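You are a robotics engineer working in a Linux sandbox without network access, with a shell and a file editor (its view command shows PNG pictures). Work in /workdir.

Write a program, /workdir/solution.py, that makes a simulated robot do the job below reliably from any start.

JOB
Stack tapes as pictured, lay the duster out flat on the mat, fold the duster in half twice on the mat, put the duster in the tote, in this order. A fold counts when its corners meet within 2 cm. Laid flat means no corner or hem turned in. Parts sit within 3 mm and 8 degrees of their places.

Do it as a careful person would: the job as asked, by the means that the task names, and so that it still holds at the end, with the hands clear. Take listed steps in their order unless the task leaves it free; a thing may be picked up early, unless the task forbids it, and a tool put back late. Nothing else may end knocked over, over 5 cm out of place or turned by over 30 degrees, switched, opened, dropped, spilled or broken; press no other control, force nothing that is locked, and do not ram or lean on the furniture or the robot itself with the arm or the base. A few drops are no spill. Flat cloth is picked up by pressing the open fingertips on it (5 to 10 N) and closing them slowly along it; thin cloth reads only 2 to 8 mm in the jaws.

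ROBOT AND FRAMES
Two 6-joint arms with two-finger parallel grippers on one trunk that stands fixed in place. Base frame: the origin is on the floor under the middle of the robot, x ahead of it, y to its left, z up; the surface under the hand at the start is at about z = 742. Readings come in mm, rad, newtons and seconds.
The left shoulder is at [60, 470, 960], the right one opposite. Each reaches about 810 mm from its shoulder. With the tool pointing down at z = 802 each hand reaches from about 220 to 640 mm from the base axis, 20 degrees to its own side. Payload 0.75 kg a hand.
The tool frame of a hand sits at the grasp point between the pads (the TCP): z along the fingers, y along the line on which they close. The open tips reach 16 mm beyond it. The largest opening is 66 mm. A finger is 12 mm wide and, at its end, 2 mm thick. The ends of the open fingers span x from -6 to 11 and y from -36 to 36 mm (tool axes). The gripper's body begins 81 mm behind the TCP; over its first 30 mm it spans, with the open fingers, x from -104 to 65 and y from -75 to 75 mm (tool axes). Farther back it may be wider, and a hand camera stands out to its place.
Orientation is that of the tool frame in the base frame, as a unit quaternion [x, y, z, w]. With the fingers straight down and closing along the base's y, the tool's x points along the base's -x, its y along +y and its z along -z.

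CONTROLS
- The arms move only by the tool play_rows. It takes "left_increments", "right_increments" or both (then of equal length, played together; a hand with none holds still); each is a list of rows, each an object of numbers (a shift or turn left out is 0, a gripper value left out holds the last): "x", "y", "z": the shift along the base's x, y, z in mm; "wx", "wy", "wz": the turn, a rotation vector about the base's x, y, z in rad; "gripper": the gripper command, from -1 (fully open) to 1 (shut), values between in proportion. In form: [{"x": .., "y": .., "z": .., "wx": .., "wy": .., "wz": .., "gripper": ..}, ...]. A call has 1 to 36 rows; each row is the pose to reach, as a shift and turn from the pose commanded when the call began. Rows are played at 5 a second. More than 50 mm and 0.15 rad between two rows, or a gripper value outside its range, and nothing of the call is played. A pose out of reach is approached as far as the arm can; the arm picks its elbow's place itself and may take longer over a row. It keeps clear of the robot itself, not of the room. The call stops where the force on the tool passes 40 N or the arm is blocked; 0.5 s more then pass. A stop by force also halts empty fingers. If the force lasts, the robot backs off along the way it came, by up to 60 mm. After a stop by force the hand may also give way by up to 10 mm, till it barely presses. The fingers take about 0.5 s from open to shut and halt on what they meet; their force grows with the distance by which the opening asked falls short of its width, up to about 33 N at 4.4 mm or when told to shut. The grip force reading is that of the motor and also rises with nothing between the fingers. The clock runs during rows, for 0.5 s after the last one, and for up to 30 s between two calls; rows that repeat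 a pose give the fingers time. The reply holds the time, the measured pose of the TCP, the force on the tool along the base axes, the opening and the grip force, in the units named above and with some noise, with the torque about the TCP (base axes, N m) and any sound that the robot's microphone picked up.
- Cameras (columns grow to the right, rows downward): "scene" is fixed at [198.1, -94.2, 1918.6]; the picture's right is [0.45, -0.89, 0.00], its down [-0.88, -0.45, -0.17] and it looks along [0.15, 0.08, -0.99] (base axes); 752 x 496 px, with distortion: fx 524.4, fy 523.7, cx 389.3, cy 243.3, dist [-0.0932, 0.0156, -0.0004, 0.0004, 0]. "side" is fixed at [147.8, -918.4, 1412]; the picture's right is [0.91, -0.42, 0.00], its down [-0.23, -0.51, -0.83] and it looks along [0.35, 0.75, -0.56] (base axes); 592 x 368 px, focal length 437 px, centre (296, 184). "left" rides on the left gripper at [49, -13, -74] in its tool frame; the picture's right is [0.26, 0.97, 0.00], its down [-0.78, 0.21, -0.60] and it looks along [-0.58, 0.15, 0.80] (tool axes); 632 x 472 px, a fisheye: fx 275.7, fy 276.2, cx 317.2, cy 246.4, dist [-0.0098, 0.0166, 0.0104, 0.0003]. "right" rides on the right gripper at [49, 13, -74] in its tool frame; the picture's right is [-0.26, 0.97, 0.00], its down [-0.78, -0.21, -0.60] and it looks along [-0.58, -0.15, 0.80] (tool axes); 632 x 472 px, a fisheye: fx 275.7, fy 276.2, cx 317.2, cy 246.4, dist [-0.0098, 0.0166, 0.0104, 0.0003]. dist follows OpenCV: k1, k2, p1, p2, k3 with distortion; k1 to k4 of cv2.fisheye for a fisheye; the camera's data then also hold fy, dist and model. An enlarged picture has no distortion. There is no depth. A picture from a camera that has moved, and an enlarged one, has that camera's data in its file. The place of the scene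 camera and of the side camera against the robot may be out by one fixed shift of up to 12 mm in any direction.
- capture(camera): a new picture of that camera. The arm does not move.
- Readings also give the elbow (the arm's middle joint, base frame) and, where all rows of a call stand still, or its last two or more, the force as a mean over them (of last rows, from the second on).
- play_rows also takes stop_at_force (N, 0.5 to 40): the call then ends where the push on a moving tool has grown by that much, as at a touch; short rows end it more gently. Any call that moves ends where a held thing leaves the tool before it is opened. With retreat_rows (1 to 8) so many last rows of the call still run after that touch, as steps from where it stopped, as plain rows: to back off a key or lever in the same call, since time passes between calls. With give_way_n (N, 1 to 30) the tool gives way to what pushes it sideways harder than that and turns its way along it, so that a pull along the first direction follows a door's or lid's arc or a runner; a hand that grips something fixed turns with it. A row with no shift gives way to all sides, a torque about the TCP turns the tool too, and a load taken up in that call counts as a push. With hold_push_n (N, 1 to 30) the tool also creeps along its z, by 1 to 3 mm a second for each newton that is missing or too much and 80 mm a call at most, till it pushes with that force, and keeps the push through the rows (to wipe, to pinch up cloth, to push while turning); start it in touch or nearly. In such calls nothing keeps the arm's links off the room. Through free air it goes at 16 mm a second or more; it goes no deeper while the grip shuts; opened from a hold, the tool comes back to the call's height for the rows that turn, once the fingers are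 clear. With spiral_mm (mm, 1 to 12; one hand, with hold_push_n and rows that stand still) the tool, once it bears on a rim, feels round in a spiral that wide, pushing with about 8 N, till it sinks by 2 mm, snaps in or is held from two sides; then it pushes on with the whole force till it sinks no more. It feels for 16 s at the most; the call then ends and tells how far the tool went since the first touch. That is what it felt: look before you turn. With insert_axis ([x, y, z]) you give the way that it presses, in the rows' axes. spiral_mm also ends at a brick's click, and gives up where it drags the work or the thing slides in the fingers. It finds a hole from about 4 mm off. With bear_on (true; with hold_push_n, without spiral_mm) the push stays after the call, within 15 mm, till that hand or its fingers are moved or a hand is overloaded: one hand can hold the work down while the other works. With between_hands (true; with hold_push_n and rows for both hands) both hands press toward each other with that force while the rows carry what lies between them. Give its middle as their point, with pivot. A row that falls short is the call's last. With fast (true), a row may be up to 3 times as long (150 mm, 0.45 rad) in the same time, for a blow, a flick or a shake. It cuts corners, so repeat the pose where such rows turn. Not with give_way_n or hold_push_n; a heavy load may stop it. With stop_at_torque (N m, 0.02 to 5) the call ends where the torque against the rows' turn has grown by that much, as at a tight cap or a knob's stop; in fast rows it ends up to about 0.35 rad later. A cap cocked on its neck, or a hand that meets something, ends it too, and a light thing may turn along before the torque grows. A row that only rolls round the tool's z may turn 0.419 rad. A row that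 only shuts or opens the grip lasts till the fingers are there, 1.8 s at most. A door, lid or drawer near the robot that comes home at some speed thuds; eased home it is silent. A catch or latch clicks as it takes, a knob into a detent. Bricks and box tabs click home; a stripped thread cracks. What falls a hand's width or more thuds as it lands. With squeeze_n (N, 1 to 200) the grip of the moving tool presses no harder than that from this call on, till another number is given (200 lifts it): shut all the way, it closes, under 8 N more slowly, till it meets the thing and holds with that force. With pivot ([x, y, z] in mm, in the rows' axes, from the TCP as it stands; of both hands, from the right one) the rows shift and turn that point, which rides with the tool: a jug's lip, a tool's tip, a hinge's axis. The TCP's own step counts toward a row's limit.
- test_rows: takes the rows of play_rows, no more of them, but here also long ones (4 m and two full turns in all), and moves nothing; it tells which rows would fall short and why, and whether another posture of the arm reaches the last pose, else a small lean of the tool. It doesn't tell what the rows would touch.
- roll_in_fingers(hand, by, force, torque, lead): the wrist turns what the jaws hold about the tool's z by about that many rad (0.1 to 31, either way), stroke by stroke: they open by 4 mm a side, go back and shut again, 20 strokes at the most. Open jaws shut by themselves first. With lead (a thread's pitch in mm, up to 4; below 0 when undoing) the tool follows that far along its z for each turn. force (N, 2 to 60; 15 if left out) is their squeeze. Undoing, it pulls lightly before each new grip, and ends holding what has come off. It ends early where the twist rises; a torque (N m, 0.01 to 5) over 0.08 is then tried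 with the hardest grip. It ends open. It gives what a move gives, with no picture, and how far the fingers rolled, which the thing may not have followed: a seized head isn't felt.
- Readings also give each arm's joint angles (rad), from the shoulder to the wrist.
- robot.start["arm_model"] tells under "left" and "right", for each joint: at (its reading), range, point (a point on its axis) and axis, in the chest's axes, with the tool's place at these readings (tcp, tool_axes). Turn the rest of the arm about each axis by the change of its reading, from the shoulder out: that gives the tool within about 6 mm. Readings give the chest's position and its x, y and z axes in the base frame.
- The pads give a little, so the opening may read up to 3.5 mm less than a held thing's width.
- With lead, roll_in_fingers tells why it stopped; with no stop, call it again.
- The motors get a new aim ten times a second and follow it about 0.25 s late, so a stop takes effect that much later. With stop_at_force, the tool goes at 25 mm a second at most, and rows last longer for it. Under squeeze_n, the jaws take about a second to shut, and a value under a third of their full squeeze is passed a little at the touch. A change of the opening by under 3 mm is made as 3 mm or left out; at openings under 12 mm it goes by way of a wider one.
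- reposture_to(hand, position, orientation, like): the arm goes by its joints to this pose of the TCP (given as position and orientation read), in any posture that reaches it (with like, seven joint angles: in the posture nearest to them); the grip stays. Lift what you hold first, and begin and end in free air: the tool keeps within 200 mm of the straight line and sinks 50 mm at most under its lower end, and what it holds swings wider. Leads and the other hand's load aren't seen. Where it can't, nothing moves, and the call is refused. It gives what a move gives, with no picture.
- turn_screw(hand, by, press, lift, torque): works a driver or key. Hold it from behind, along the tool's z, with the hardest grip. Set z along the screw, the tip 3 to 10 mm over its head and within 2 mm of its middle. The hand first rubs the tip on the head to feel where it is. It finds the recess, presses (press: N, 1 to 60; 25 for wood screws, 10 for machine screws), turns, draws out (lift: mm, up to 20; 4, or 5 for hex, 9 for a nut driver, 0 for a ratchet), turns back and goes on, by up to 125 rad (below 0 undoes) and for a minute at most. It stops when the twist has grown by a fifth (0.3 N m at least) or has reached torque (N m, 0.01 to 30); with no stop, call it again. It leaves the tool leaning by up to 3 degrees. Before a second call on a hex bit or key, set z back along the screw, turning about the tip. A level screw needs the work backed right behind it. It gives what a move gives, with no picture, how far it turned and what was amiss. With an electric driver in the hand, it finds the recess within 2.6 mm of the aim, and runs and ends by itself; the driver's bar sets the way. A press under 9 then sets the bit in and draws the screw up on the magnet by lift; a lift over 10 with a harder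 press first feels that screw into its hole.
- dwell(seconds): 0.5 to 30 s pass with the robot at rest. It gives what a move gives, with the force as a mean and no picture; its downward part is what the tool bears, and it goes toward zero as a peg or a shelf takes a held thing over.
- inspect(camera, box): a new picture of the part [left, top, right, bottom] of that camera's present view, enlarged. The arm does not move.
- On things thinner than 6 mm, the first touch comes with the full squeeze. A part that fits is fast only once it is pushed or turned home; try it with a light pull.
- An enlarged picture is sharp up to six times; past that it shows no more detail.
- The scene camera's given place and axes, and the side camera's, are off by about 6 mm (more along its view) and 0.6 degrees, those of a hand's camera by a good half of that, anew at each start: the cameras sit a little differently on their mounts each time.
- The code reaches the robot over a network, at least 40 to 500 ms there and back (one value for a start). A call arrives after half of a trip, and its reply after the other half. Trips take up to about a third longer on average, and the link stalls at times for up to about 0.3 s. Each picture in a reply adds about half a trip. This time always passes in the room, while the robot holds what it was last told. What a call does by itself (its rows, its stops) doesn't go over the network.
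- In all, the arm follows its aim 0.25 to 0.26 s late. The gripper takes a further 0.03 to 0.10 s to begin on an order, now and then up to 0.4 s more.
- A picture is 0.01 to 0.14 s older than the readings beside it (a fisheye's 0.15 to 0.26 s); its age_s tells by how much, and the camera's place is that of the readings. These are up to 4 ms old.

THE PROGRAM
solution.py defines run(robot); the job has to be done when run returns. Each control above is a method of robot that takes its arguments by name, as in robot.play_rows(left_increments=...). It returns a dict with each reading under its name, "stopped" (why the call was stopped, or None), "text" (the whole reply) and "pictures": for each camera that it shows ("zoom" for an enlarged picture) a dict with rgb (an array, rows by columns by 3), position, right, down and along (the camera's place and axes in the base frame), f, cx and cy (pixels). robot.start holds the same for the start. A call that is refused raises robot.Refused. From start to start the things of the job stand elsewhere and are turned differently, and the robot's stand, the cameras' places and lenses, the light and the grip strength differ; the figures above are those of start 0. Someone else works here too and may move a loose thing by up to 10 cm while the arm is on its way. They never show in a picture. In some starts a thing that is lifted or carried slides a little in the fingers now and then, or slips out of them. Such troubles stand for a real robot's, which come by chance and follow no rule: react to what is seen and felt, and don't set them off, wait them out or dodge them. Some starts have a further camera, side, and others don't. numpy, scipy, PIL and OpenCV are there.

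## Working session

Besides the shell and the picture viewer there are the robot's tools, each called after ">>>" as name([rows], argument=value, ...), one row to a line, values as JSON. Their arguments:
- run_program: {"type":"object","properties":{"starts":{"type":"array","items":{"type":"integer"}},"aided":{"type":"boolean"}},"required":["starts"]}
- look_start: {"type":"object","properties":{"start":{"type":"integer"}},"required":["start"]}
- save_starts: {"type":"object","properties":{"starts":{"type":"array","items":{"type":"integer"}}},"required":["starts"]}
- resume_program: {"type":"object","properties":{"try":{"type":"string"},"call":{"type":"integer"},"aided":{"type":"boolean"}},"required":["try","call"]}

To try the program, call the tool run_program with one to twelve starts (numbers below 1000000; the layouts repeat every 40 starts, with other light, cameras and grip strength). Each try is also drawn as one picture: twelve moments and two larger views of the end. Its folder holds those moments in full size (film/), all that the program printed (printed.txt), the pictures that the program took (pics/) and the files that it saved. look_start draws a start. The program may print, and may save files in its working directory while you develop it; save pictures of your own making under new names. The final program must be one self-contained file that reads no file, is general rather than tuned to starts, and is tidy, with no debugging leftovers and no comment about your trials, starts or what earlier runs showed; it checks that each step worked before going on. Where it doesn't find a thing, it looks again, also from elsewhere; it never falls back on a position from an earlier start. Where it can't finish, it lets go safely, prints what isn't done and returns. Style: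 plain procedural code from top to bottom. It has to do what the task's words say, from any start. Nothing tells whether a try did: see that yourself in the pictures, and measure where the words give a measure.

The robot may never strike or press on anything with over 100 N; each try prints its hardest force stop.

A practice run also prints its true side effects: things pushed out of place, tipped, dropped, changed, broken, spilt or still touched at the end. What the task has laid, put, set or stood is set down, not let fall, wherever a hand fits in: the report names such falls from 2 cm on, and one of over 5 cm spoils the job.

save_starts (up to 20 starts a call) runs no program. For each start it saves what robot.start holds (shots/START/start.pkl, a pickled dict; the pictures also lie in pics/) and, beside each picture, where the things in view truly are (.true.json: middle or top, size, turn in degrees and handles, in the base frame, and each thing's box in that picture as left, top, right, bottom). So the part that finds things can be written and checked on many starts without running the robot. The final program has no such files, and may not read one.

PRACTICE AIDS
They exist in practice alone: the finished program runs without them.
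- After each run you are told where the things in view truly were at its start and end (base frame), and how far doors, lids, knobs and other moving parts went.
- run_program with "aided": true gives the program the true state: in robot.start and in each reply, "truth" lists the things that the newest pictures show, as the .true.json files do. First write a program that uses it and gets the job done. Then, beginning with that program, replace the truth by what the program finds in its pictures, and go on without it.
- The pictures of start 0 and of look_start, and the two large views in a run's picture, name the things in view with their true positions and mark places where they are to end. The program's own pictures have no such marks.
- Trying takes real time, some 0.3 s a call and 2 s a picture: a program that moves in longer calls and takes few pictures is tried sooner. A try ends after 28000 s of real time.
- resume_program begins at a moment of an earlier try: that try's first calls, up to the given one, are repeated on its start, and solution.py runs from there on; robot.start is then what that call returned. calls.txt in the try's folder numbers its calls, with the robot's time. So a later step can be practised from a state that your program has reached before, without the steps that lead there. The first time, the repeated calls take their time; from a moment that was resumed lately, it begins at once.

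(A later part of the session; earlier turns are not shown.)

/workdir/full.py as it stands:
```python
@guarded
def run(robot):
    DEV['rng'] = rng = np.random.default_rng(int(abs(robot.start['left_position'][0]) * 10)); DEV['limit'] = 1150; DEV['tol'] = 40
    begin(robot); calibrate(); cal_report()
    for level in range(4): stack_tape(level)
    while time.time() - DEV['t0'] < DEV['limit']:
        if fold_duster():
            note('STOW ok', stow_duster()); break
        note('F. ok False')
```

View /workdir/tmp/m.png

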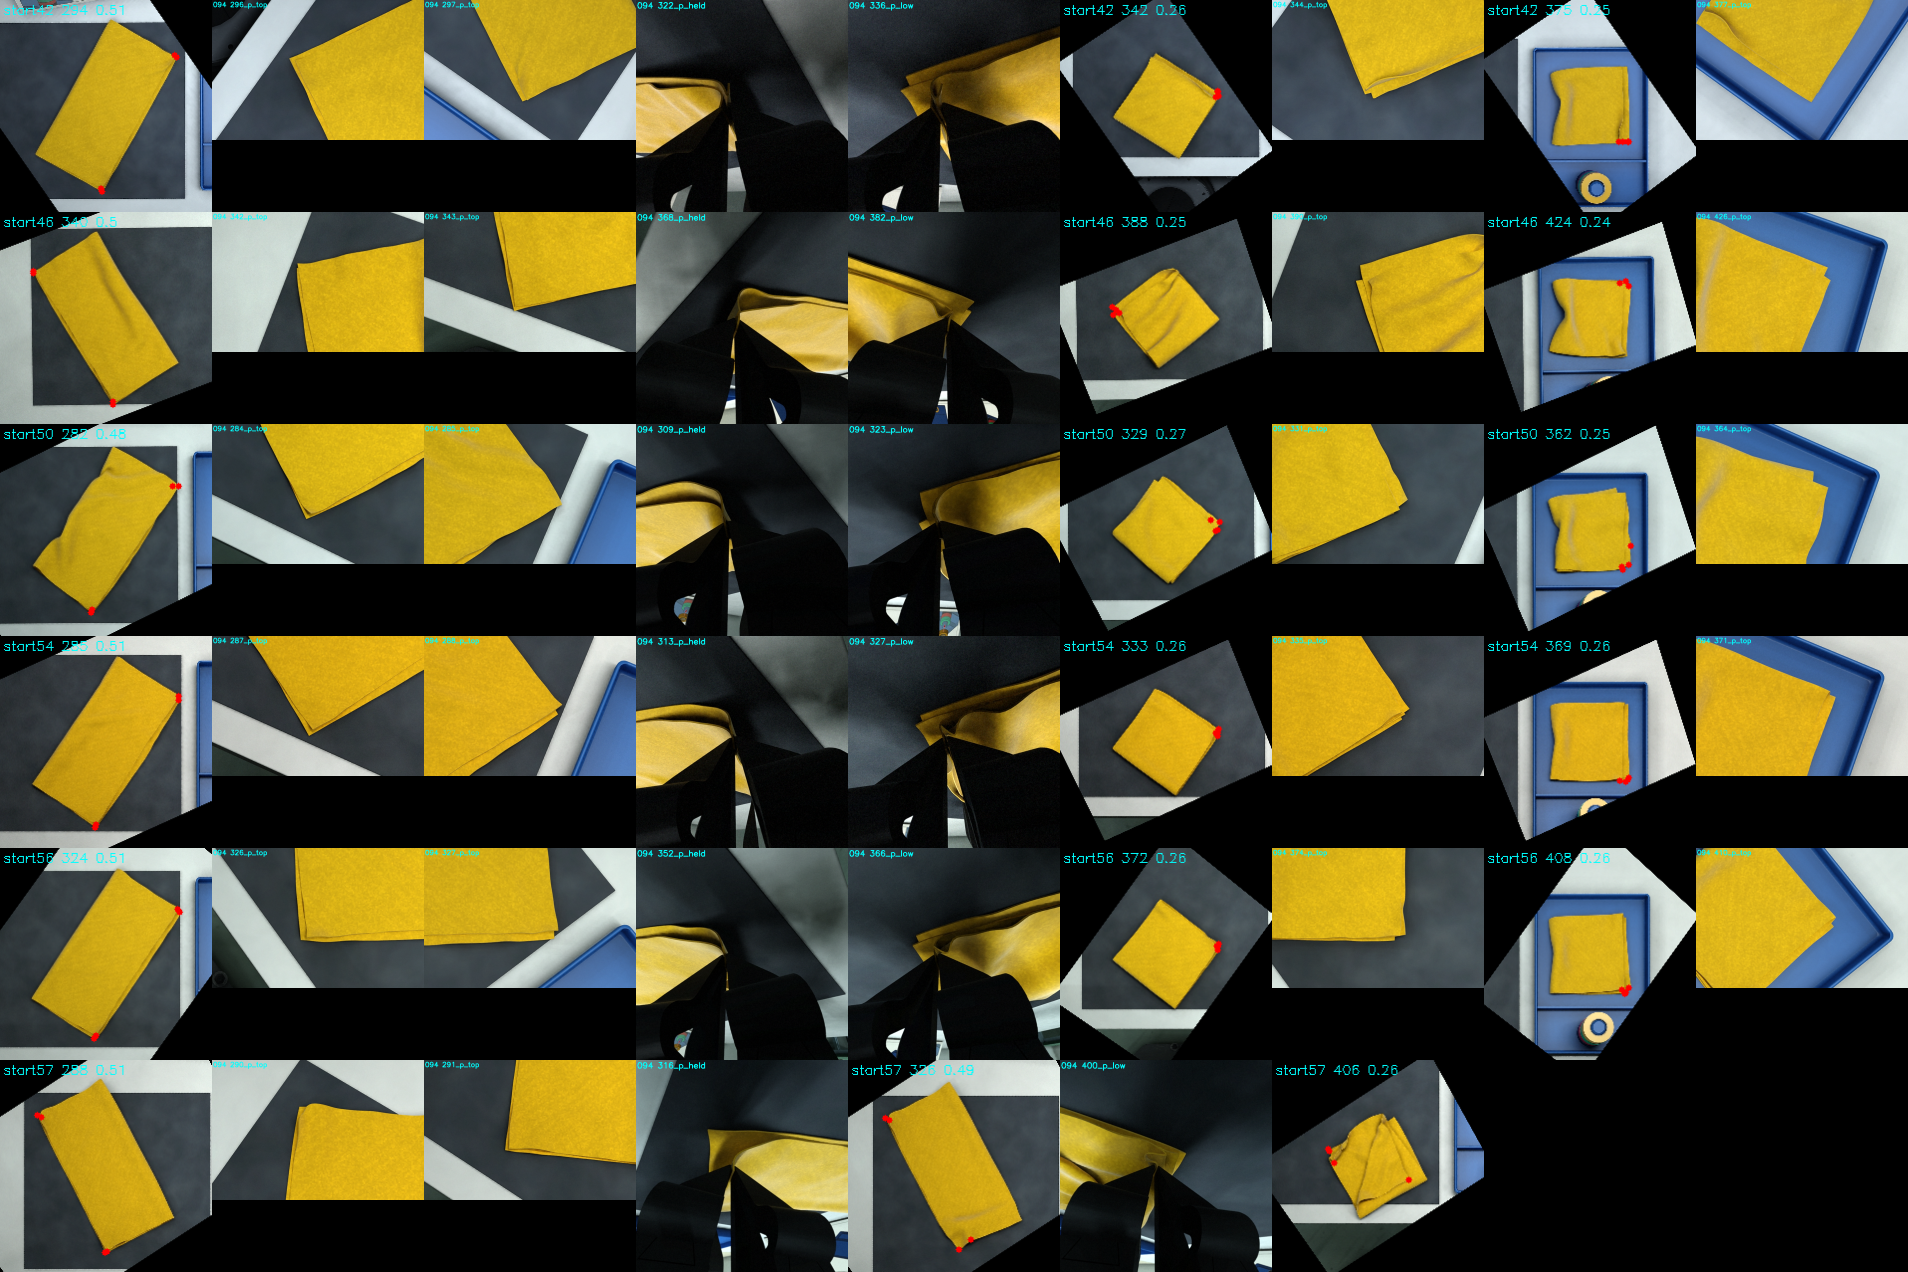

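```bash
cd /workdir; wc -l src/*.py full.py; cat src/a_head.py src/b_geom.py src/c_arm.py
```

```text
    45 src/a_head.py
   173 src/b_geom.py
   221 src/c_arm.py
   186 src/d_calib.py
   113 src/dev.py
   350 src/e_tapes.py
   178 src/f_cloth.py
   267 src/g_grip.py
   218 src/h_spread.py
   305 src/i_fold.py
    50 src/j_job.py
     9 full.py
  2115 total
"""Stack four tape rolls on the tote's peg, spread the duster, fold it twice and put it in the tote.

Lengths are mm, angles rad. A pose is a pair (position, rotation matrix). The mat is the common
reference: the scene camera and both arms are calibrated against its edges, and all places below
are in that frame unless they are called "read" (as the motors report them).
"""
import cv2
import numpy as np
from scipy.ndimage import gaussian_filter1d, map_coordinates
from scipy.optimize import least_squares, minimize
from scipy.spatial.transform import Rotation

HANDS = ("left", "right")
OTHER = {"left": "right", "right": "left"}
SIDE = {"left": 1.0, "right": -1.0}
UP = np.array([0.0, 0.0, 1.0])

TABLE_Z, MAT_Z = 740.0, 742.0
MAT_HALF = np.array([180.0, 190.0])
TOTE_HALF, TOTE_FLOOR_Z, TOTE_RIM_Z = np.array([160.0, 115.0]), 744.0, 765.0
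COMPARTMENT_X = 45.0                    # the middle of the tote's free compartment, along its long side
PEG_OFFSET, PEG_TOP_Z, PEG_TOP_RADIUS = 116.0, 824.0, 11.3
TAPE_ORDER = ("black", "red", "green", "yellow")        # from the bottom up, as the leaflet pictures it
TAPE_RADIUS, TAPE_HEIGHT, CORE_RADIUS = 29.0, 19.0, 17.6
DUSTER_SIDE, TWILL_PITCH = 316.0, 13.7  # the pitch of the weave's diagonal ribs is taken along a hem
UPPER_ARM, FOREARM, WRIST_TO_TCP = 305.9, 300.0, 199.7
OPENING = 66.0
BODY_FRONT_X, BODY_TOP_Z = 175.0, 835.0
GRIPPER_HULL = np.array([(x, side * y, z) for side in (-1, 1) for x, y, z in
                         ((65, 78, -81), (-20, 78, -81), (-109, 35, -81), (75, 20, -70), (10, 55, -55), (60, 60, -150))])
GRIP_MARGIN = 8.0                       # how far outside the cloth's edge the outer finger lands
HEM_SPAN, PLEAT_SPAN = 28.0, 60.0       # the narrow opening stands a hem up uncreased; the wide one takes a stiff pleat
INSET = 30                              # a hem is held this far from its corner, which a grip would leave curled
TAB = 12.0                              # how far a held edge falls beyond the fingers when they let go
HANG = 302.0                            # how much of the duster hangs below a held hem
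FOLD_SKEW = 0.6                         # how far the folded duster's long side is turned from straight ahead
TIP = np.array([5.0, 0.0, 16.0])        # midway between the fingertips, in the tool frame

state = {}


class Unfinished(Exception):
    """A step cannot be completed."""


# ---------------------------------------------------------------- geometry

def unit(v):
    v = np.asarray(v, float)
    return v / np.maximum(np.linalg.norm(v, axis=-1, keepdims=True), 1e-9)


def norm(v):
    return np.linalg.norm(v, axis=-1)


def turn(rotvec):
    return cv2.Rodrigues(np.asarray(rotvec, float))[0]


def turn_between(start, end):
    return Rotation.from_matrix(end @ start.T).as_rotvec()


def wrap(angle, period=2 * np.pi):
    return (angle + period / 2) % period - period / 2


def bearing(v):
    return np.arctan2(v[1], v[0])


def heading(yaw):
    return np.array([np.cos(yaw), np.sin(yaw)])


def across(v):
    """The plane vector turned a quarter turn to the left."""
    return np.array([-v[1], v[0]])


def at(xy, z):
    return np.array([xy[0], xy[1], z], float)


def tool(yaw, lean=0.0, toward=None):
    """Fingers pointing down and closing across the bearing yaw, then leaned toward a bearing (yaw if none)."""
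    upright = np.column_stack([at(-heading(yaw), 0), at(across(heading(yaw)), 0), -UP])
    return turn(at(-lean * across(heading(yaw if toward is None else toward)), 0)) @ upright


def tilt_of(rotation):
    """The rotation vector by which a tool leans from pointing straight down."""
    axis = np.cross(-UP, rotation[:, 2])
    return unit(axis) * np.arctan2(norm(axis), -rotation[2, 2])


def yaw_of(rotation):
    """The yaw of a tool rotation once its lean is taken out."""
    return bearing(-(turn(-tilt_of(rotation)) @ rotation)[:2, 0])


def tip_pose(point, rotation):
    """The tool pose that has its fingertips at point."""
    return np.asarray(point, float) - rotation @ TIP, rotation


def line(start, end, count):
    return list(np.linspace(start, end, count + 1)[1:])


def blend(start, end, share):
    return (start[0] + share * (end[0] - start[0]),
            turn(share * turn_between(start[1], end[1])) @ start[1])


# ---------------------------------------------------------------- cameras

def given_pose(pic):
    u, _, v = np.linalg.svd(np.column_stack([pic["right"], pic["down"], pic["along"]]))
    return np.array(pic["position"], float), u @ v


def project(pic, points, pose=None):
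    """Pixels at which points appear."""
    place, axes = pose or pic["pose"]
    x, y, z = ((np.atleast_2d(points) - place) @ axes).T
    if pic.get("model") == "fisheye":
        radius = np.maximum(np.hypot(x, y), 1e-9)
        angle = np.arctan2(radius, z)
        scale = angle * np.polyval(np.r_[pic["dist"][::-1], 1], angle ** 2) / radius
        x, y = x * scale, y * scale
    else:
        x, y = x / np.maximum(z, 1), y / np.maximum(z, 1)
        if "dist" in pic:
            k1, k2, p1, p2, k3 = pic["dist"]
            r2 = np.minimum(x * x + y * y, 2.0)
            scale = 1 + r2 * (k1 + r2 * (k2 + r2 * k3))
            x, y = (x * scale + 2 * p1 * x * y + p2 * (r2 + 2 * x * x),
                    y * scale + 2 * p2 * x * y + p1 * (r2 + 2 * y * y))
    return np.column_stack([pic["f"] * x + pic["cx"], pic.get("fy", pic["f"]) * y + pic["cy"]])


def sample(image, pixels):
    """Values of a one-channel image at pixels (..., 2); NaN outside it."""
    return map_coordinates(image, [pixels[..., 1], pixels[..., 0]], order=1, cval=np.nan)


def smooth(image, sigma):
    return cv2.GaussianBlur(image.astype(np.float32), (0, 0), sigma)


def plan_view(pic, middle, half, z, step):
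    """The picture redrawn on the level z: rows run along x, columns along y, step mm a pixel.

    Returns the colours (negative where the picture ends) and the place of pixel (0, 0)."""
    half = np.broadcast_to(half, 2)
    origin = np.asarray(middle, float)[:2] - half
    x, y = np.meshgrid(*[origin[i] + step * np.arange(int(2 * half[i] / step) + 1) for i in (0, 1)], indexing="ij")
    pixels = project(pic, np.column_stack([x.ravel(), y.ravel(), np.full(x.size, z)]))
    pixels = pixels.reshape(*x.shape, 2).astype(np.float32)
    colours = cv2.remap(pic["rgb"].astype(np.float32), pixels, None, cv2.INTER_LINEAR, borderValue=(-1, -1, -1))
    return colours, origin


def edge_normals(pic, points, tangents, outward, pose):
    """Pixels of points on an edge and the picture's unit normals there, pointing outward."""
    pixels = project(pic, points, pose)
    along = unit(project(pic, points + 0.1 * tangents, pose) - pixels)
    normals = np.column_stack([along[:, 1], -along[:, 0]])
    sense = np.sign(((project(pic, points + 0.1 * outward, pose) - pixels) * normals).sum(1))
    return pixels, normals * sense[:, None]


def strongest_steps(pixels, normals, width, strength):
    """Where, within width pixels along each normal, strength(lines of pixels) peaks, and how high."""
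    offsets = np.arange(-width - 3, width + 3.01, 0.5)
    score = np.nan_to_num(strength(pixels[:, None] + offsets[None, :, None] * normals[:, None]))
    best = np.clip(score.argmax(1), 1, score.shape[1] - 2)
    before, peak, after = (score[np.arange(len(best)), best + i] for i in (-1, 0, 1))
    shift = np.clip(0.5 * (before - after) / np.minimum(before - 2 * peak + after, -1e-6), -1, 1)
    return pixels + (offsets[6:-6][best] + 0.5 * shift)[:, None] * normals, peak


def rise(values):
    """The growth over one pixel along the lines that strongest_steps samples."""
    return values[:, 7:-5] - values[:, 5:-7]


def edge_misfit(pic, edge, pose):
    points, pixels, normals = edge
    return ((project(pic, points, pose) - pixels) * normals).sum(1)


def look(camera):
    """A new picture, with the camera's calibrated pose under "pose"."""
    pic = dict(state["robot"].capture(camera=camera)["pictures"][camera])
    if camera in HANDS:
        pic["given"], pic["read"] = given_pose(pic), read_pose(camera)
        pic["joints"] = joint_axes(camera, pic["read"])
        pic["pose"] = hand_camera_pose(pic, state["errors"][camera])
    else:
        pic["pose"] = state.get("scene_pose") or given_pose(pic)
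    return pic


def look_closely(middle, radius):
    """An enlarged scene picture of all that lies within radius of the point middle."""
    scene = state["scene"]
    ring = [middle + at(radius * heading(a), 0) for a in np.linspace(0, 2 * np.pi, 16)]
    pixels = project(scene, np.array(ring))
    size = scene["rgb"].shape[1::-1]
    box = np.r_[np.clip(pixels.min(0), 0, size), np.clip(pixels.max(0), 0, size)]
    pic = dict(state["robot"].inspect(camera="scene", box=[int(v) for v in box])["pictures"]["zoom"])
    pic["pose"] = state["scene_pose"]
    return pic


# ---------------------------------------------------------------- the arms

def read_pose(hand):
    reading = state["reading"]
    return (np.array(reading[hand + "_position"], float),
            Rotation.from_quat(reading[hand + "_orientation"]).as_matrix())


def grip_width(hand):
    return state["reading"][hand + "_grip_width"]


def upper_arm_angles(hand, pose):
    """Wrist place from the shoulder and the upper arm's angle over the level, elbow up."""
    wrist = pose[0] - WRIST_TO_TCP * pose[1][:, 2] - state["shoulder"][hand]
    span = norm(wrist)
    bend = np.arccos(np.clip((UPPER_ARM ** 2 + span ** 2 - FOREARM ** 2) / (2 * UPPER_ARM * span), -1, 1))
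    return wrist, np.arcsin(wrist[2] / span) + bend


def joint_axes(hand, pose):
    """A point on each joint's axis and the axis, from the shoulder out."""
    shoulder = state["shoulder"][hand]
    wrist, slope = upper_arm_angles(hand, pose)
    out = unit(wrist[:2])
    level = at(across(out), 0)
    elbow = UPPER_ARM * at(np.cos(slope) * out, np.sin(slope))
    forearm = unit(wrist - elbow)
    pitch = unit(np.cross(forearm, pose[1][:, 2]) + 0.01 * level)
    return [(shoulder, UP), (shoulder, level), (shoulder + elbow, level), (shoulder + wrist, forearm),
            (shoulder + wrist, pitch * np.sign(pitch @ level)), (shoulder + wrist, pose[1][:, 2])]


def arm_error(joints, errors):
    """The rigid move (rotation, shift) from where the hand is read to where it is.

    errors: six joint offsets, the turn and shift of the arm's foot, the shift and turn of the camera."""
    rotation, shift = np.eye(3), np.zeros(3)
    turns = [(point, axis * angle) for (point, axis), angle in zip(joints, errors[:6])]
    for point, rotvec in turns[::-1] + [(joints[0][0], errors[6:9])]:
        step = turn(rotvec)
        rotation, shift = step @ rotation, step @ (shift - point) + point
    return rotation, shift + errors[9:12]


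def mounted(pose, errors):
    return pose[0] + pose[1] @ errors[12:15], pose[1] @ turn(errors[15:18])


def hand_camera_pose(pic, errors):
    rotation, shift = arm_error(pic["joints"], errors)
    place, axes = mounted(pic["given"], errors)
    return rotation @ place + shift, rotation @ axes


def where(hand):
    """The hand's true pose."""
    pose = read_pose(hand)
    rotation, shift = arm_error(joint_axes(hand, pose), state["errors"][hand])
    return rotation @ pose[0] + shift, rotation @ pose[1]


def tip(hand):
    place, rotation = where(hand)
    return place + rotation @ TIP


def as_read(hand, pose):
    """What the motors read when the hand is truly at pose."""
    guess = pose
    for _ in range(2):
        rotation, shift = arm_error(joint_axes(hand, guess), state["errors"][hand])
        guess = rotation.T @ (pose[0] - shift), rotation.T @ pose[1]
    return guess


def in_reach(hand, pose, spare=0.0):
    wrist, slope = upper_arm_angles(hand, as_read(hand, pose))
    return 170 < norm(wrist[:2]) and norm(wrist) < 588 - spare and slope > 0.19


def outward(hand, point):
    """The bearing of point from the hand's shoulder."""
    return bearing(np.asarray(point)[:2] - state["shoulder"][hand][:2])


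def least_lean(hand, point, yaw, toward=None, most=0.8, spare=0.0):
    """The smallest lean with which the fingertips reach point, or None."""
    for lean in np.arange(0, most + 0.01, 0.04):
        if in_reach(hand, tip_pose(point, tool(yaw, lean, toward)), spare):
            return lean
    return None


def leaning(hand, point, rotation):
    """The pose with the fingertips at point in this rotation, leaned outward as far as it takes to reach."""
    axis = at(-across(heading(outward(hand, point))), 0)
    for lean in np.arange(0, 1.3, 0.04):
        pose = tip_pose(point, turn(lean * axis) @ rotation)
        if in_reach(hand, pose, 4):
            break
    return pose


def reaching(hand, point, yaw=None, lean=0.0):
    """The pose with the fingertips at point that leans outward by lean, or by as much more as it takes."""
    toward = outward(hand, point)
    return leaning(hand, point, tool(toward if yaw is None else yaw, lean, toward))


# ---------------------------------------------------------------- moving

def grip_value(width):
    return float(np.clip(1 - 2 * width / OPENING, -1, 1))


def bent(hand, pose):
    """The read pose, drawn in where it would stretch the elbow straight."""
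    wrist = upper_arm_angles(hand, pose)[0]
    return pose[0] - max(0.0, norm(wrist) - 597) * unit(wrist), pose[1]


def play(paths, widths=None, **options):
    """Play the paths (hand: one true pose a row). widths: hand: opening, one for all rows or one a row."""
    count = len(next(iter(paths.values())))
    rows = []
    for index in range(count):
        last = rows[-1][1] if rows else state["aim"]
        poses = {hand: bent(hand, as_read(hand, path[index])) for hand, path in paths.items()}
        parts = 1 + int(max(max(norm(poses[hand][0] - last[hand][0]) / 49, norm(turn_between(last[hand][1], poses[hand][1])) / 0.147)
                            for hand in paths))
        rows += [(index, {hand: blend(last[hand], poses[hand], (part + 1) / parts) for hand in paths}) for part in range(parts)]
    for first in range(0, len(rows), 36):
        arguments = {hand + "_increments": [] for hand in paths}
        for index, poses in rows[first:first + 36]:
            for hand, pose in poses.items():
                place, rotation = state["aim"][hand]
                row = dict(zip(("x", "y", "z", "wx", "wy", "wz"), np.r_[pose[0] - place, turn_between(rotation, pose[1])].tolist()))
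                if widths and hand in widths:
                    row["gripper"] = grip_value(np.broadcast_to(widths[hand], count)[index])
                arguments[hand + "_increments"].append(row)
        state["reading"] = state["robot"].play_rows(**arguments, **options)
        stopped = state["reading"]["stopped"] or "out of reach" in state["reading"]["text"]
        for hand in paths:
            state["aim"][hand] = read_pose(hand) if stopped or "hold_push_n" in options else poses[hand]
        if stopped:
            return False
    return True


def aimed(hand):
    """The true pose that the hand was last sent to."""
    pose = state["aim"][hand]
    rotation, shift = arm_error(joint_axes(hand, pose), state["errors"][hand])
    return rotation @ pose[0] + shift, rotation @ pose[1]


def move(routes, step=35.0, rest=0, widths=None, **options):
    """Take the hands through their poses (hand: list of poses) together, step mm a row at most.

    The wrist turns the way that keeps it off its end stops."""
    def spelled_out(hand, pose):
        ahead = outward(hand, pose[0])
        return np.r_[pose[0], tilt_of(pose[1]), ahead + wrap(yaw_of(pose[1]) - ahead)]

    paths = {hand: [spelled_out(hand, aimed(hand))] for hand in routes}
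    for leg in range(max(len(route) for route in routes.values())):
        ends = {hand: spelled_out(hand, route[min(leg, len(route) - 1)]) for hand, route in routes.items()}
        ways = [ends[hand] - paths[hand][-1] for hand in routes]
        count = int(max(max(norm(way[:3]) / step, norm(way[3:]) / 0.12) for way in ways)) + 1
        for hand in routes:
            paths[hand] += line(paths[hand][-1], ends[hand], count)
    return play({hand: [(row[:3], turn(row[3:6]) @ tool(row[6])) for row in path[1:] + path[-1:] * rest]
                 for hand, path in paths.items()}, widths, **options)


def trust_reading(hand, share=1.0):
    """Take the hand's present lag behind its command as lasting, so that the next move makes up for it."""
    state["aim"][hand] = blend(state["aim"][hand], read_pose(hand), share)


def settle(poses, tolerance=1.5, height_tolerance=4.0, tries=4):
    """Correct the hands (hand: pose) until friction leaves them close to these poses."""
    for _ in range(tries):
        off = {hand: where(hand)[0] - pose[0] for hand, pose in poses.items()}
        late = [hand for hand in poses if norm(off[hand][:2]) > tolerance or abs(off[hand][2]) > height_tolerance]
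        if not late:
            break
        for hand in late:
            trust_reading(hand)
        move({hand: [poses[hand]] for hand in late}, rest=1)


def set_grip(widths, rows=2, **options):
    return play({hand: [aimed(hand)] * rows for hand in widths}, widths, **options)


def raised(pose, height):
    return pose[0] + height * UP, pose[1]


def parked(hand):
    """A pose beside the work, out of the scene camera's way."""
    return np.array([300.0, 540.0 * SIDE[hand] - 40, 1000.0]), tool(0.0)


def park(hands=HANDS):
    routes = {}
    for hand in hands:
        place, rotation = aimed(hand)
        if norm(place - parked(hand)[0]) > 40:
            over = place + rotation @ TIP
            clear = reaching(hand, at(over, max(over[2], 890)), yaw_of(rotation))
            routes[hand] = [clear, parked(hand)]
    close = norm(tip("left") - tip("right")) < 420
    for group in [[hand] for hand in sorted(routes, key=lambda hand: tip(hand)[0])] if close else [list(routes)] * bool(routes):
        move({hand: routes[hand] for hand in group}, step=45, widths={hand: OPENING for hand in group})
        for hand in group:
            trust_reading(hand, 0.7)
```

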